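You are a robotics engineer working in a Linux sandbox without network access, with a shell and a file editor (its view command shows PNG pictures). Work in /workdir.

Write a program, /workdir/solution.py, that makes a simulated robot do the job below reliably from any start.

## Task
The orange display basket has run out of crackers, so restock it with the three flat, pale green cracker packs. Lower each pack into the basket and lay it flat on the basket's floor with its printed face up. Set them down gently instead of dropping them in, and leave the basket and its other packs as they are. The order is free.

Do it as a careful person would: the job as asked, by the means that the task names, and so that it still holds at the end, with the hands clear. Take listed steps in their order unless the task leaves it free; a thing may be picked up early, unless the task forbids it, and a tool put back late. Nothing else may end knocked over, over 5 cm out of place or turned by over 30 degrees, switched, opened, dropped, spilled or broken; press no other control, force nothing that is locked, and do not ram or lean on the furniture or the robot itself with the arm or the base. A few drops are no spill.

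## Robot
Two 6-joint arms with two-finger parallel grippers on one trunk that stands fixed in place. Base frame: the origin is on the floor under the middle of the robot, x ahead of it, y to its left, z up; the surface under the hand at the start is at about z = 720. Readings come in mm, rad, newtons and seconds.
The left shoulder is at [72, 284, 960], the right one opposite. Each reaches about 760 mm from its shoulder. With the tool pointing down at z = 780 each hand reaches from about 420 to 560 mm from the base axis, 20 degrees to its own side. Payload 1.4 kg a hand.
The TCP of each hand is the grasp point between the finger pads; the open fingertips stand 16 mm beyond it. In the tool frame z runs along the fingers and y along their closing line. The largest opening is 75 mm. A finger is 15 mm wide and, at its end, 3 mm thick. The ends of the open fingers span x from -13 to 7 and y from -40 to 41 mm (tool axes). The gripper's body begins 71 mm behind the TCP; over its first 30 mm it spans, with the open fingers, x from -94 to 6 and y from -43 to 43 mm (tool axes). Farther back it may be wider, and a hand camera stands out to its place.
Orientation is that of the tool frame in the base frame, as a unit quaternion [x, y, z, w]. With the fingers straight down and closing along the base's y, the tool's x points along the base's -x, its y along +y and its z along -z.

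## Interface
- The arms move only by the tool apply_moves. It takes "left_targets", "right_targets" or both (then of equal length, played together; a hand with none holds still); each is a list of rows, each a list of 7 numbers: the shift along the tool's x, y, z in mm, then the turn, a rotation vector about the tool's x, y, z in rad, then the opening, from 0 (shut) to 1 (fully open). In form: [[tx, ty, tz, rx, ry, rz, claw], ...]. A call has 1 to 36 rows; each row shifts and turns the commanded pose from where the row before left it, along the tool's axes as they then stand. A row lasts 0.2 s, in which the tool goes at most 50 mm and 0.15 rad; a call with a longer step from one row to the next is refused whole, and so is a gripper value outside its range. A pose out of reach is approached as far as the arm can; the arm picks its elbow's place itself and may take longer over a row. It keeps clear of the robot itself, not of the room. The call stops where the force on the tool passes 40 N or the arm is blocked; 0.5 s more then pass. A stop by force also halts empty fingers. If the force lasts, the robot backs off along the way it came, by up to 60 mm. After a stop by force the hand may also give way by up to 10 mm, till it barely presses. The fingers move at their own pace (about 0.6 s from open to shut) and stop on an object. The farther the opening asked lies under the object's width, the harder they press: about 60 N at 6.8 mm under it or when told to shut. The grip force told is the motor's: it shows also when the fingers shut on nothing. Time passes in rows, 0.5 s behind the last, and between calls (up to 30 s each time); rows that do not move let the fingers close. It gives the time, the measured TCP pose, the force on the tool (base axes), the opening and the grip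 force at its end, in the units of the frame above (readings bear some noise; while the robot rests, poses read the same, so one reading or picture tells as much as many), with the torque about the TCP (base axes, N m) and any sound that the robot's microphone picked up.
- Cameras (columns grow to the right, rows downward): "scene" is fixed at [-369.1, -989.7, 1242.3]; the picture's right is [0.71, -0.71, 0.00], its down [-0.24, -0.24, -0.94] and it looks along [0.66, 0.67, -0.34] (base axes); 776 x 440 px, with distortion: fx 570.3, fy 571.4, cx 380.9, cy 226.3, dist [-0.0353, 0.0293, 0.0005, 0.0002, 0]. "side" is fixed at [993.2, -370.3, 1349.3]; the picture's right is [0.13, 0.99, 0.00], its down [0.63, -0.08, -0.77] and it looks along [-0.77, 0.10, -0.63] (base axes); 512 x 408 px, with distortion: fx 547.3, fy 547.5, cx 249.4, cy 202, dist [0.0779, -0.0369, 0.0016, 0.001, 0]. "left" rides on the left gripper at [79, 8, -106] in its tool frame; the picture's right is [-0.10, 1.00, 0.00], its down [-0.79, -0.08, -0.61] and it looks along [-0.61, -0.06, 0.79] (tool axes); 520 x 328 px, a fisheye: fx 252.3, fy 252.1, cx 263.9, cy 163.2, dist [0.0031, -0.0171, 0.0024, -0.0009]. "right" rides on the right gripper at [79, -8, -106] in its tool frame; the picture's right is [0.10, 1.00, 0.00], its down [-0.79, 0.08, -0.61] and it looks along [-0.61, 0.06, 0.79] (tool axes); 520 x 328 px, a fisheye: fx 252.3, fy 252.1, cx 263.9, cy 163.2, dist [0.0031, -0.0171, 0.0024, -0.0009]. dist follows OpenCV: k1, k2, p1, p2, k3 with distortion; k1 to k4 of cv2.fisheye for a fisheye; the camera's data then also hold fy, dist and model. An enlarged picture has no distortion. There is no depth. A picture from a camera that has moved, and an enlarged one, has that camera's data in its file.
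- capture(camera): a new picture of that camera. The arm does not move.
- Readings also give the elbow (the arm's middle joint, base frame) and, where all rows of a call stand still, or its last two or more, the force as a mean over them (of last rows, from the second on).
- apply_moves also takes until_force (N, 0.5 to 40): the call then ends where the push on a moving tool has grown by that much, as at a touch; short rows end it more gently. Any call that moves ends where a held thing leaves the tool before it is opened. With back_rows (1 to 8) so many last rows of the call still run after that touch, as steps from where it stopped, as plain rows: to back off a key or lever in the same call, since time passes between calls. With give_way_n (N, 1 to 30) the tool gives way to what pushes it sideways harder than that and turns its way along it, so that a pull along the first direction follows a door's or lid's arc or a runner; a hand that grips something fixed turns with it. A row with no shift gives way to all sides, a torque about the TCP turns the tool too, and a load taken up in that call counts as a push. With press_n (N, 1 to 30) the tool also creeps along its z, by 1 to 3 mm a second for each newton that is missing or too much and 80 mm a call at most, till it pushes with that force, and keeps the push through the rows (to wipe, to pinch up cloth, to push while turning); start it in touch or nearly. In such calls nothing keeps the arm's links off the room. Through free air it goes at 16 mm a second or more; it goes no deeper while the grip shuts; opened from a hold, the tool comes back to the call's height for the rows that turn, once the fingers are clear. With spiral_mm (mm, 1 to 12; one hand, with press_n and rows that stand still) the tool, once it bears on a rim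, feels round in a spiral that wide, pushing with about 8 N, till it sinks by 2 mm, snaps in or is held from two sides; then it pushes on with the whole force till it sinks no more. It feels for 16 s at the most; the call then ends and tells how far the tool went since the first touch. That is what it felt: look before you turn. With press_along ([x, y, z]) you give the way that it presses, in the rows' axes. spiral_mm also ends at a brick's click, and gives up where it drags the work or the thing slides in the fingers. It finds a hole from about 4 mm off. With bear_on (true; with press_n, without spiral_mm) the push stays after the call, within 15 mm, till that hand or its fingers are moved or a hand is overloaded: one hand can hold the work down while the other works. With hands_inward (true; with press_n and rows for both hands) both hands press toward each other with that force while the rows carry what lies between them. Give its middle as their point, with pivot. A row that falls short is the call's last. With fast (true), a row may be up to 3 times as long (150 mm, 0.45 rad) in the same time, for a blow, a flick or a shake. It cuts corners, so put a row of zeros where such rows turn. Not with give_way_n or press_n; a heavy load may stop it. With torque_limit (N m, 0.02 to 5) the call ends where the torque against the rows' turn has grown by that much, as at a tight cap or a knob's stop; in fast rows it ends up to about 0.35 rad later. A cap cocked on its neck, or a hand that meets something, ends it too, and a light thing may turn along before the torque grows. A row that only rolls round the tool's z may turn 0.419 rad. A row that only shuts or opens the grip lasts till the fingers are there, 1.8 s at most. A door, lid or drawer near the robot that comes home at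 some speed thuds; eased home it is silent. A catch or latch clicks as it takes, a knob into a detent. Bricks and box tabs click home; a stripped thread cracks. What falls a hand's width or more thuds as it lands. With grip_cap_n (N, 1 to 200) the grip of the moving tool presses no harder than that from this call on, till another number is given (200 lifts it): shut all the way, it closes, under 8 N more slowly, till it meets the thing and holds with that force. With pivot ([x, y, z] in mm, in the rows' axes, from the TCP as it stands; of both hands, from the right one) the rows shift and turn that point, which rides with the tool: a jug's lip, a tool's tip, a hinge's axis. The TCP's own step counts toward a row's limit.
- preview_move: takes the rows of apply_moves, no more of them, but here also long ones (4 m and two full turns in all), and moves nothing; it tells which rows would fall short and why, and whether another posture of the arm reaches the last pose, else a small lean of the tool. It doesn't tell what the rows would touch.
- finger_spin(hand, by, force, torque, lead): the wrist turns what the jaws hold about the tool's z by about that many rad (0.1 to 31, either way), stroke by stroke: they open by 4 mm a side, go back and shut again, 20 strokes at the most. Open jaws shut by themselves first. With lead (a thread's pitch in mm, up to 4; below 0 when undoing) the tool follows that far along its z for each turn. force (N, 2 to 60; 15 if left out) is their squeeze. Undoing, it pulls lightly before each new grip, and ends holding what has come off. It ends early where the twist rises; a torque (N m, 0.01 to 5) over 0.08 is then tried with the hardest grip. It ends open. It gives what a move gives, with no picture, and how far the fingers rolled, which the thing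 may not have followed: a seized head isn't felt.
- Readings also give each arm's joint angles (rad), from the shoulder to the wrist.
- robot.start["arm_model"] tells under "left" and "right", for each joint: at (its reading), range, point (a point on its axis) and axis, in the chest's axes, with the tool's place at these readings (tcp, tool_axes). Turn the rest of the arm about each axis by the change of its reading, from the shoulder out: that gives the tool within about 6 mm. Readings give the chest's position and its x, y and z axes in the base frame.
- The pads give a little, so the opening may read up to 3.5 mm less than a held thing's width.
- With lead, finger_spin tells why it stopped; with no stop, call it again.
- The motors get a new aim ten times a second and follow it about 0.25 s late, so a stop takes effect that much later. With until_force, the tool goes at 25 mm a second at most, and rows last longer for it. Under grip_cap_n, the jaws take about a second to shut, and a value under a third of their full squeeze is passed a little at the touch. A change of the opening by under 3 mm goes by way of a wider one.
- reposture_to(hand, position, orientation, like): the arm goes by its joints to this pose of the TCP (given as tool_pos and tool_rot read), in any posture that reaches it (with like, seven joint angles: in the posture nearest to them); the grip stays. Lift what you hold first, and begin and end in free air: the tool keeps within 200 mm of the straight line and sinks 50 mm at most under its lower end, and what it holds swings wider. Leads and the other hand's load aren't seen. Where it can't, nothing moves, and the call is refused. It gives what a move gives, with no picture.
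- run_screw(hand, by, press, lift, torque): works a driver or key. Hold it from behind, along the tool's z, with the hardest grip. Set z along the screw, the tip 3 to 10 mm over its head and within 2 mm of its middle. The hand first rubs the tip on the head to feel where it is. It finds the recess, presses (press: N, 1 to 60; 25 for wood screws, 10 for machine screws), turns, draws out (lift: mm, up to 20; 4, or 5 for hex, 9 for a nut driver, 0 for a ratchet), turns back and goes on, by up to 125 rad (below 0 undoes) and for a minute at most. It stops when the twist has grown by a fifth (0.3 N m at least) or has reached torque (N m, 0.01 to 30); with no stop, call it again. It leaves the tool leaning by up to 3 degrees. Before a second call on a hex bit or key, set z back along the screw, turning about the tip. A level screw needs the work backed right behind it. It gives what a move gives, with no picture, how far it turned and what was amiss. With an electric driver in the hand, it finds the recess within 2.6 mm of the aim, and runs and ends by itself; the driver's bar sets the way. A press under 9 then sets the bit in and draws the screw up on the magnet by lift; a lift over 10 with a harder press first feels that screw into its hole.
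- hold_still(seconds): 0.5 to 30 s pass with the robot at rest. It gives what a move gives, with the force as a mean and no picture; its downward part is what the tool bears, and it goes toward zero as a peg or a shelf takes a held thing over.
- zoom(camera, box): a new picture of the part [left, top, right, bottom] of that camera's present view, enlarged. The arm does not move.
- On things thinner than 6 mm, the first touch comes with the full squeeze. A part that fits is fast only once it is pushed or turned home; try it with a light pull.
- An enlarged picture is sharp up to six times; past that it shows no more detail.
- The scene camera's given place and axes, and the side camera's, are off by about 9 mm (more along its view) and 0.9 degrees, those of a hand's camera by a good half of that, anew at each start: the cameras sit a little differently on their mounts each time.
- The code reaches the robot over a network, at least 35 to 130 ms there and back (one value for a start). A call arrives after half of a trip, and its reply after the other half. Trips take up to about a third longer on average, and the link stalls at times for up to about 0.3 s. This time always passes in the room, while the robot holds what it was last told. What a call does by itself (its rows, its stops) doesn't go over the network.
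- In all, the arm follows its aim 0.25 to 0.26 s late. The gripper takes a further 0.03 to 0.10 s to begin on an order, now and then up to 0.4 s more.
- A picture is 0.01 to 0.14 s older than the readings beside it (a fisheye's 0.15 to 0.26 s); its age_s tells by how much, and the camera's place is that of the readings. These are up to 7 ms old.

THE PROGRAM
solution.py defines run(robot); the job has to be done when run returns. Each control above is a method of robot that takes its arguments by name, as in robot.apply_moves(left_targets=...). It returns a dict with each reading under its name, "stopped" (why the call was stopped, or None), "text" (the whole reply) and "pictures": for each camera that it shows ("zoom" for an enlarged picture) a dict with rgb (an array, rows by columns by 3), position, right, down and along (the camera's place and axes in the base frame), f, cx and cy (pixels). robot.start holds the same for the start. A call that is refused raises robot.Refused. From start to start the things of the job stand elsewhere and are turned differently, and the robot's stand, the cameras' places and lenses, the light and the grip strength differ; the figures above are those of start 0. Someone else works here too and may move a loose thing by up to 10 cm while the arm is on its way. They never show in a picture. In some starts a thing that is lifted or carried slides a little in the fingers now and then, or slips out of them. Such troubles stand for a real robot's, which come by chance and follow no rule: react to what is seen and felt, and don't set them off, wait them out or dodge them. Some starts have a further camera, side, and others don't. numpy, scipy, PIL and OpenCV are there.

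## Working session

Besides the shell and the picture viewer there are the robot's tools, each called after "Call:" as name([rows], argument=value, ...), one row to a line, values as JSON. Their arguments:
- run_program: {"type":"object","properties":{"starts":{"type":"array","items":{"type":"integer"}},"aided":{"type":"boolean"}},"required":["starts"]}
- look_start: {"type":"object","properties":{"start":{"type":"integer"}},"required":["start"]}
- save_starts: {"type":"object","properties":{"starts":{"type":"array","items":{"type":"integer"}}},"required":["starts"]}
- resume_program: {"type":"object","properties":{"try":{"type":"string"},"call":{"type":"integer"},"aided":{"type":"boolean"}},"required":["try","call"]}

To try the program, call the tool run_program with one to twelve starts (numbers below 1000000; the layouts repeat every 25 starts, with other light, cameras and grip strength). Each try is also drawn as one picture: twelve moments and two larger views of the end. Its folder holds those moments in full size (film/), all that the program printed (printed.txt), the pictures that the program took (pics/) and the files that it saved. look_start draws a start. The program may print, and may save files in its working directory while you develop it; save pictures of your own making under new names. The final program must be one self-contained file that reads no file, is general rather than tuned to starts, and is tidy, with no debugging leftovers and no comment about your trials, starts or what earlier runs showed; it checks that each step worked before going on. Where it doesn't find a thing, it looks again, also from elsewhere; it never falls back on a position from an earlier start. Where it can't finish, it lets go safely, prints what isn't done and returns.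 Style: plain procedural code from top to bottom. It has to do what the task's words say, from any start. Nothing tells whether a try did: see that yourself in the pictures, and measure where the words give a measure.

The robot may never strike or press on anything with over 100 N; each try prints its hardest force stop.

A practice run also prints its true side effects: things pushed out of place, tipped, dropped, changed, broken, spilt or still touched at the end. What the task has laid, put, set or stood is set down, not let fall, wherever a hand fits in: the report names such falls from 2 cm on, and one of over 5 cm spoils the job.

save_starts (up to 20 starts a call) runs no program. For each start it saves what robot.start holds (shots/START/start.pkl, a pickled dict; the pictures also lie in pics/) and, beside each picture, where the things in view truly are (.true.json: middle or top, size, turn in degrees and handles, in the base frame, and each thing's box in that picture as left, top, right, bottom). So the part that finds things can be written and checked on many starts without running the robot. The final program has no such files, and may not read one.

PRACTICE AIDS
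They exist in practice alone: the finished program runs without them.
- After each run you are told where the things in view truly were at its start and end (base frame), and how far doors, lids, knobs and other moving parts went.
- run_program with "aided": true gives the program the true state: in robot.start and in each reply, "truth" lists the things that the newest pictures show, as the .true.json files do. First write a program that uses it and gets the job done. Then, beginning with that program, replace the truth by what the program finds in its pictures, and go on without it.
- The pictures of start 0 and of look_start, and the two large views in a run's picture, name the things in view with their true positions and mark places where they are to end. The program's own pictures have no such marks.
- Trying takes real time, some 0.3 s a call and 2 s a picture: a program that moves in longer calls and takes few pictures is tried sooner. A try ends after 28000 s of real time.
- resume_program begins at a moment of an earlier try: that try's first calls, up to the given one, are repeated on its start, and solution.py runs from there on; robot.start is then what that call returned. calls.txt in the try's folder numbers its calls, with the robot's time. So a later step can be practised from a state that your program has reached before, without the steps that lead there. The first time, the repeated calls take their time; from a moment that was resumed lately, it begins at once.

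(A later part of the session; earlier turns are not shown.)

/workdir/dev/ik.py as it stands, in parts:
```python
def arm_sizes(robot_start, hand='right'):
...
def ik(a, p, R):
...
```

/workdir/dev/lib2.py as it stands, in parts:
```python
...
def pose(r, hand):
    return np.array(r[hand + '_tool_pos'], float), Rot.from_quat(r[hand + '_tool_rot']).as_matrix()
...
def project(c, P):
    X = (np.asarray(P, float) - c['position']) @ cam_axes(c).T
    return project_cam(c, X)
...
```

View /workdir/dev/a.png

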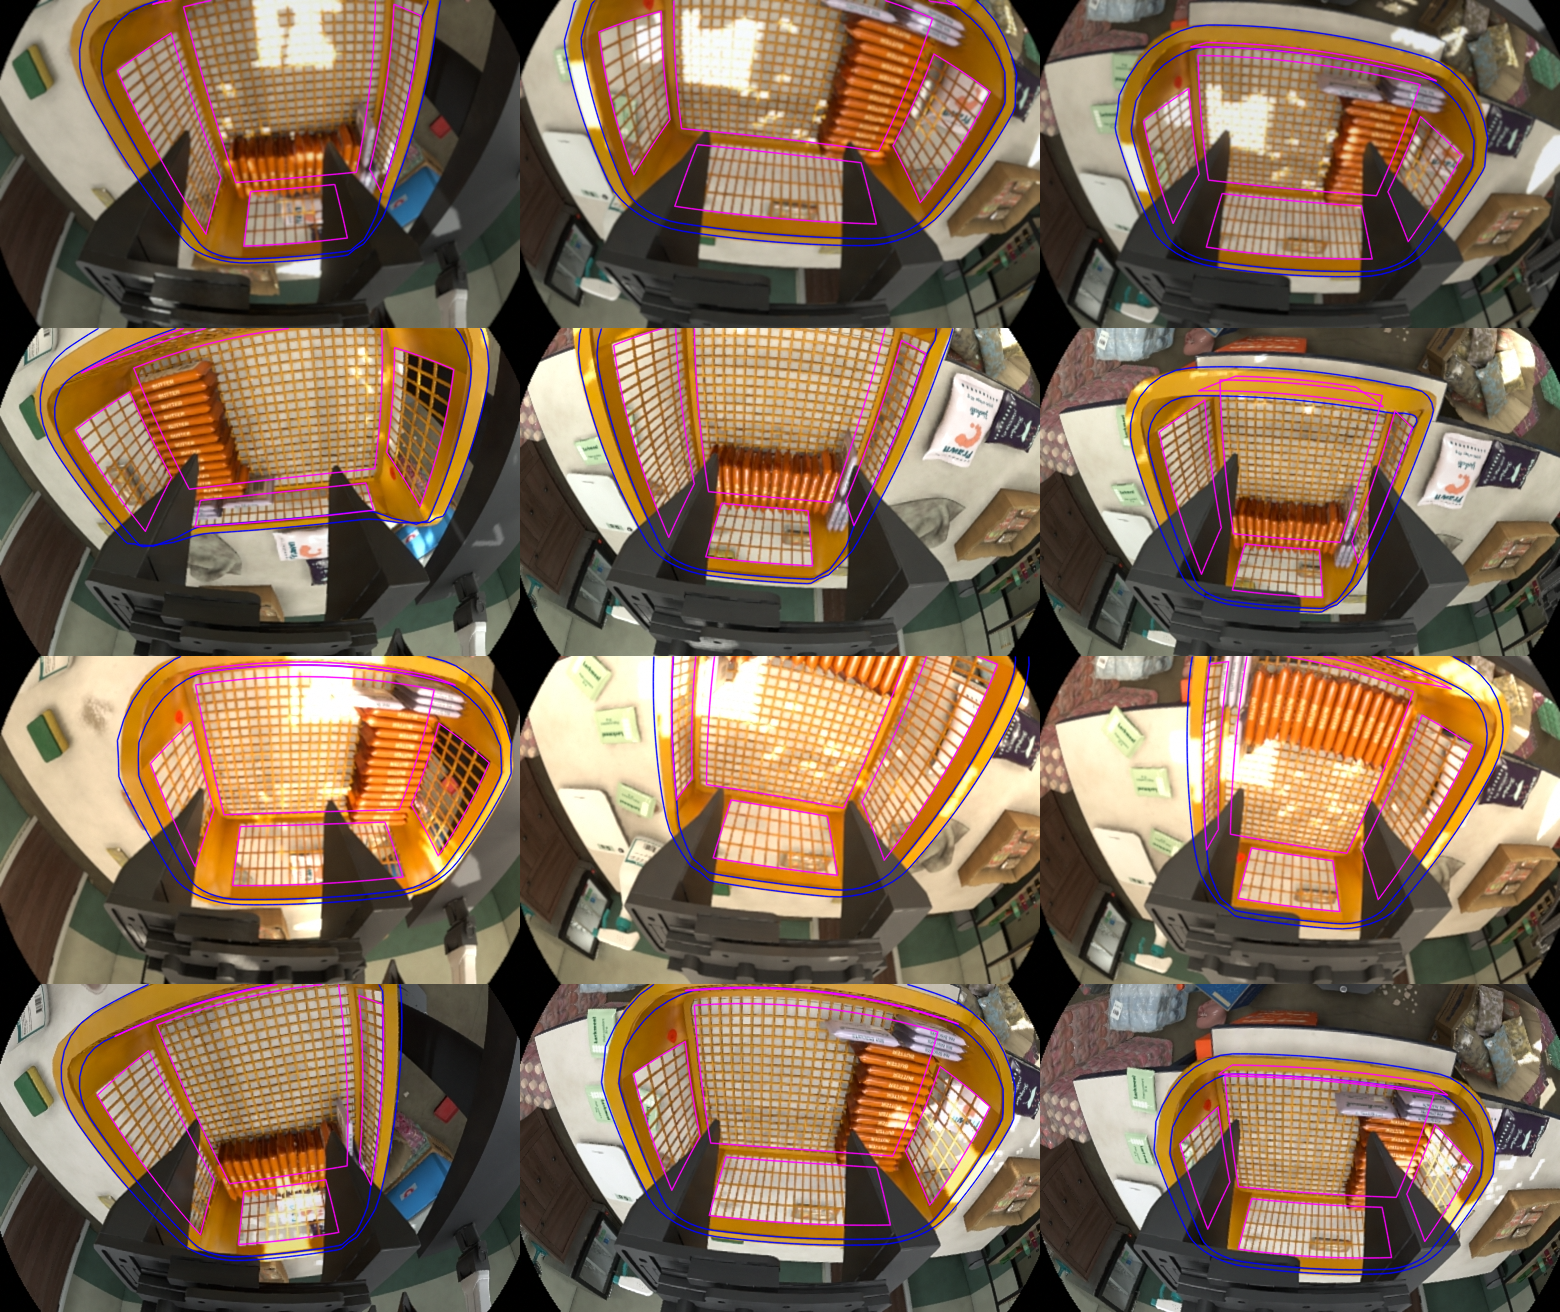

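```bash
cd /workdir
cd dev && cat > hm.py <<'E'
from lib2 import *
from bk import adj
import itertools,os
def box(x,y,z): return np.array(list(itertools.product(x,y,z)),float)
def parts(w):
    P=[]
    for s in (1,-1):
        h=w/2
        P.append(np.vstack([box([-8,3],[s*h,s*(h+2)],[16]),box([-20,7],[s*h,s*(h+5)],[0]),box([-35,7],[s*h,s*(h+9)],[-17])]))
        P.append(np.vstack([box([-35,7],[s*h,s*(h+9)],[-17]),box([-70,7],[s*h,s*(h+20)],[-47,-60])]))
    return P
def cyl(c0,c1,r):
    c0,c1=np.array(c0,float),np.array(c1,float);a=c1-c0;a/=np.linalg.norm(a);u=np.cross(a,[.3,.5,.8]);u/=np.linalg.norm(u);v=np.cross(a,u)
    ring=np.array([r*(np.cos(t)*u+np.sin(t)*v) for t in np.linspace(0,6.28,16)]); return np.vstack([c0+ring,c1+ring])
def drawhull(im,c,X,col,sc=1):
    X=np.vstack([X*(1-t)+np.roll(X,k,0)*t for k in range(1,len(X)) for t in (0,)])
    uv=(project(c,X)+.5)*sc-.5; cv2.polylines(im,[cv2.convexHull(np.int32(uv*16))],True,col,1,cv2.LINE_AA,4)
if __name__=='__main__':
    L=pickle.load(open('../runs/003_start6/log.pkl','rb')); ims=[]; a=arm_sizes(L[0][1])
    for tag,r,_ in L:
        if 'right_tool_pos' in r: last=r
        if tag=='zoom':
            c=r['pictures']['zoom']; p,R=pose(last,'right'); im=c['rgb'][:,:,::-1].copy()
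            im=(255*(im/255.)**0.6).astype(np.uint8)
            w=p+R@a['wrist']; o=w-a['base']; o[2]=0; o/=np.linalg.norm(o); sd=np.cross([0,0,1],o)
            for X in parts(75)+[box([-92,4],[-58,58],[-50,-66]),box([-94,6],[-45,45],[-66,-85]),cyl([-44,0,-80],[-44,0,-180],30),box([72,100],[-20,4],[-100,-130])]: drawhull(im,c,X@R.T+p,(0,255,255))
            drawhull(im,c,cyl(w+o*30,w+o*95,32),(0,0,255)); drawhull(im,c,cyl(w+[0,0,74]+sd*35,w+[0,0,74]-sd*35,32),(0,0,255))
            u=int(project(c,w)[0]); u=min(max(u,200),im.shape[1]-200); ims.append(im[:408,u-200:u+200])
    cv2.imwrite('a.png',np.vstack([np.hstack([ims[i] for i in (0,2,4,6)]),np.hstack([ims[i] for i in (1,5,7,9)])]))
    L=pickle.load(open('../runs/004_start6/log.pkl','rb'))
    c=[r for t,r,_ in L if t=='cap'][1]['pictures']['right']
    p,R=pose([r for t,r,_ in L if t=='go'][3],'right')
    im=cv2.resize(c['rgb'][:,:,::-1],None,fx=3,fy=3,interpolation=cv2.INTER_CUBIC)
    for X in parts(75): drawhull(im,c,X@R.T+p,(0,255,255),3)
    drawhull(im,c,box([-92,4],[-58,58],[-50,-66])@R.T+p,(0,0,255),3)
    cv2.imwrite('b.png',im[300:,250:1350])
E
python3 hm.py
```

```text
(no output)
```

View /workdir/dev/a.png

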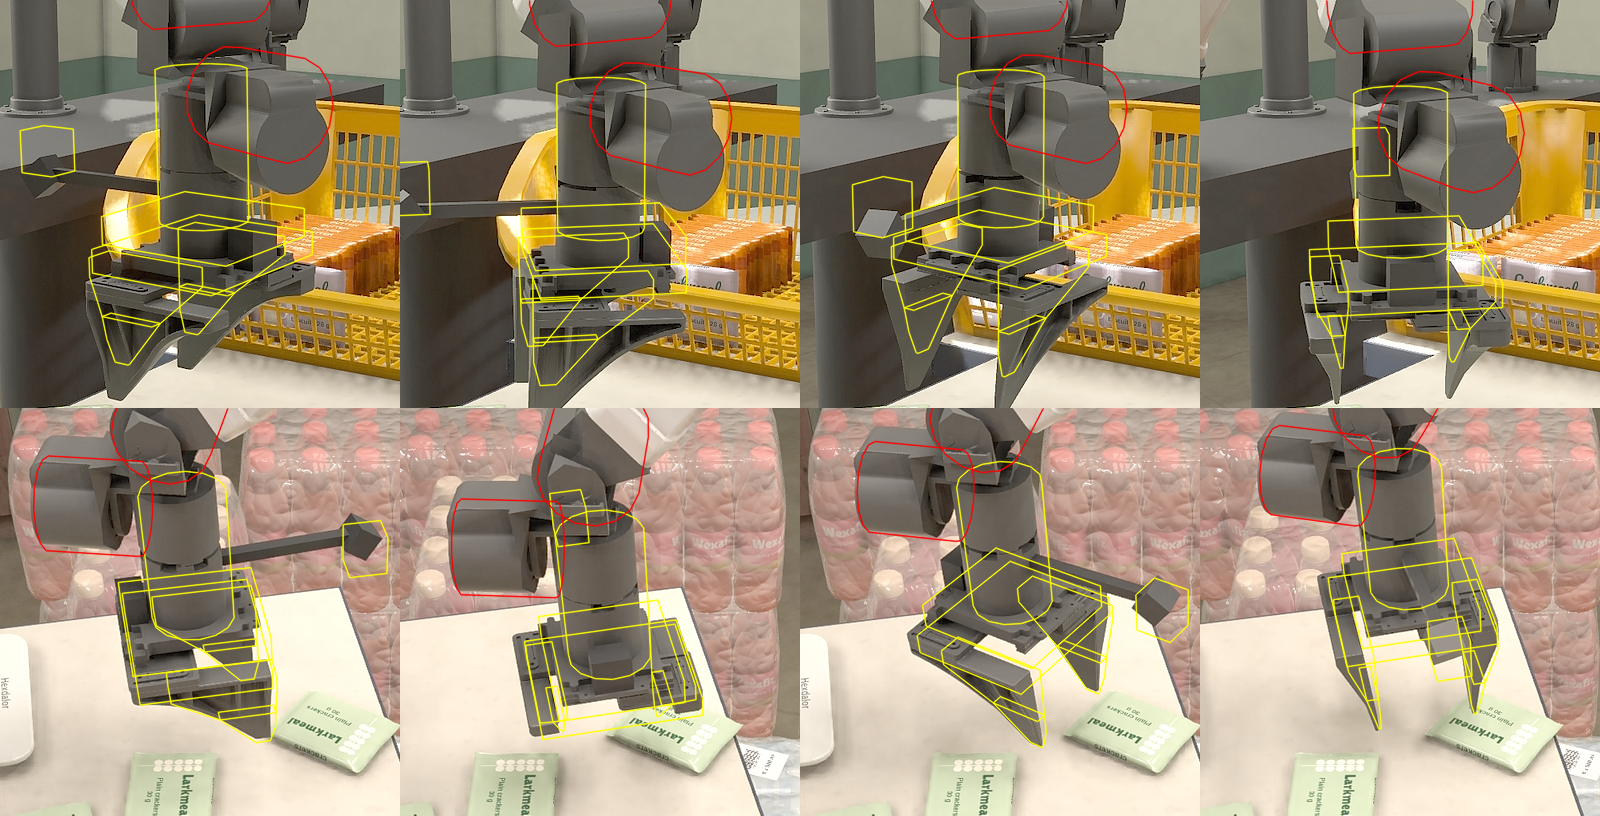

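View /workdir/dev/b.png

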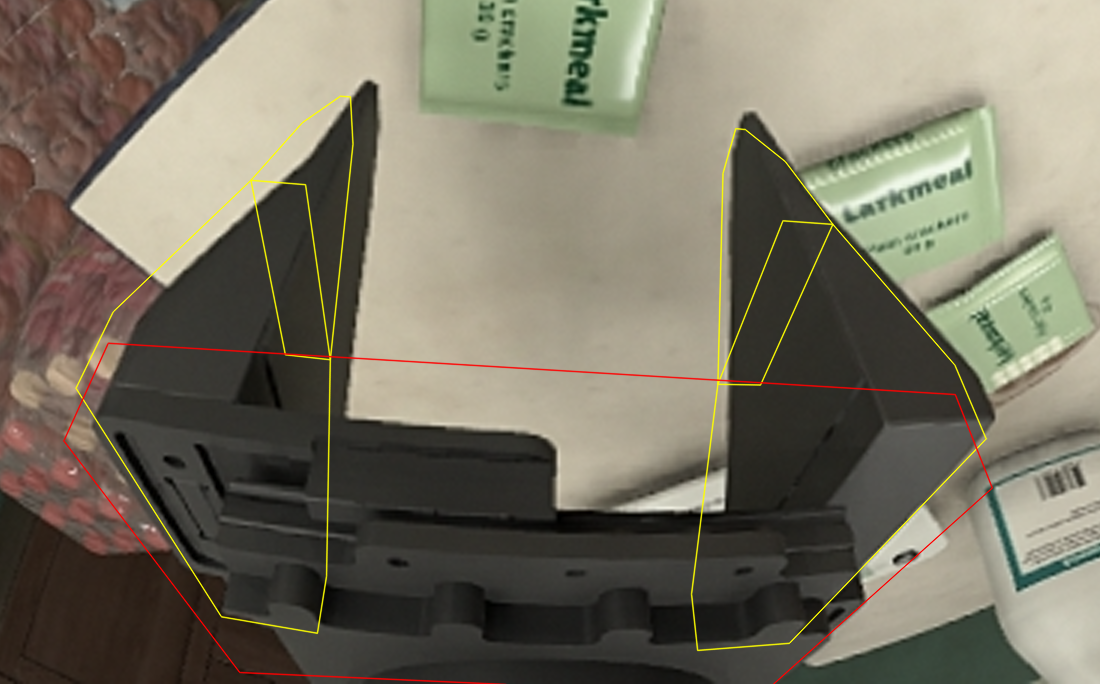

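```bash
cd /workdir
cd dev && cat > col.py <<'E'
from lib2 import *
import json,os
for s in sorted(int(x) for x in os.listdir('../shots') if os.path.exists(f'../shots/{x}/start.pkl')):
    d=pickle.load(open(f'../shots/{s}/start.pkl','rb')); c=d['pictures']['right']; f=c['rgb'].astype(np.float32)
    R,G,B=f[...,0],f[...,1],f[...,2]
    pk=[]
    for t in json.load(open(f'../shots/{s}/pics/000_right.true.json'))['things']:
        if t['name']=='cracker pack' and 'box' in t:
            l,tp,r,b=t['box']; x=f[max(tp,0):b,max(l,0):r].reshape(-1,3); x=x[x[:,1]>110]; g=(x[:,1]-x[:,0])/x[:,1]; pk.append(x[g>np.percentile(g,60)])
    pk=np.median(np.vstack(pk),0) if pk else np.ones(3)
    m=(G>130)&((f.max(2)-f.min(2))<0.25*f.max(2)); tb=np.median(f[m],0)
    o=((R-B)/(R+10)>0.65)&(R>90); hue=((G-B)/np.maximum(R-B,1))[o]
    h,_=np.histogram(hue,np.arange(0,1.01,.05))
    print(s,tb,round((tb[1]-tb[0])/tb[1],2),pk,round((pk[1]-pk[0])/pk[1],2),round((pk[1]-pk[2])/pk[1],2),''.join(str(min(9,int(x*30/h.sum()))) for x in h))
E
python3 col.py
```

```text
0 [184. 178. 158.] -0.03 [157. 176. 140.] 0.11 0.2 00002000222647000000
1 [196. 194. 172.] -0.01 [183. 206. 165.] 0.11 0.2 00004200001446300000
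3 [210. 207. 186.] -0.01 [191. 214. 174.] 0.11 0.19 00003001102666000000
4 [185. 176. 158.] -0.05 [175. 189. 154.] 0.07 0.19 00002910002443000000
5 [179. 183. 177.] 0.02 [161. 187. 164.] 0.14 0.12 00002700010334300000
6 [226. 219. 196.] -0.03 [208. 227. 184.] 0.08 0.19 00001211321455100000
7 [219. 214. 202.] -0.02 [201. 223. 193.] 0.1 0.13 00004300001567100000
8 [232. 215. 189.] -0.08 [210. 219. 174.] 0.04 0.21 00001013215740000000
9 [193. 191. 178.] -0.01 [177. 201. 170.] 0.12 0.15 00003300121446100000
10 [181. 172. 153.] -0.05 [157. 172. 136.] 0.09 0.21 00002112104544000000
11 [198. 188. 170.] -0.05 [181. 197. 162.] 0.08 0.18 00001920111431000000
12 [201. 199. 178.] -0.01 [181. 204. 168.] 0.11 0.18 00004200002458000000
13 [255. 253. 217.] -0.01 [248. 254. 200.] 0.02 0.21 00002920015420000000
14 [212. 200. 179.] -0.06 [192. 205. 163.] 0.06 0.2 00003711003541000000
15 [220. 221. 215.] 0.0 [218. 241. 210.] 0.1 0.13 00003700100451200000
16 [217. 211. 192.] -0.03 [211. 229. 190.] 0.08 0.17 00001800112543000000
17 [202. 185. 160.] -0.09 [175. 184. 144.] 0.05 0.22 00003001225561000000
18 [194. 181. 156.] -0.07 [170. 182. 140.] 0.07 0.23 00002101215671000000
19 [167. 165. 154.] -0.01 [146. 166. 141.] 0.12 0.15 00022001311456000000
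20 [218. 208. 189.] -0.05 [190. 209. 172.] 0.09 0.18 00002302302534000000
21 [191. 182. 162.] -0.05 [169. 186. 149.] 0.09 0.2 00002201412554000000
22 [237. 231. 200.] -0.03 [208. 230. 181.] 0.1 0.21 00002210121644100000
23 [181. 173. 154.] -0.05 [153. 169. 133.] 0.09 0.21 00002301411445000000
24 [193. 185. 160.] -0.04 [181. 197. 153.] 0.08 0.22 00001910001652000000
27 [228. 207. 176.] -0.1 [198. 203. 154.] 0.02 0.24 00002113226630000000
```

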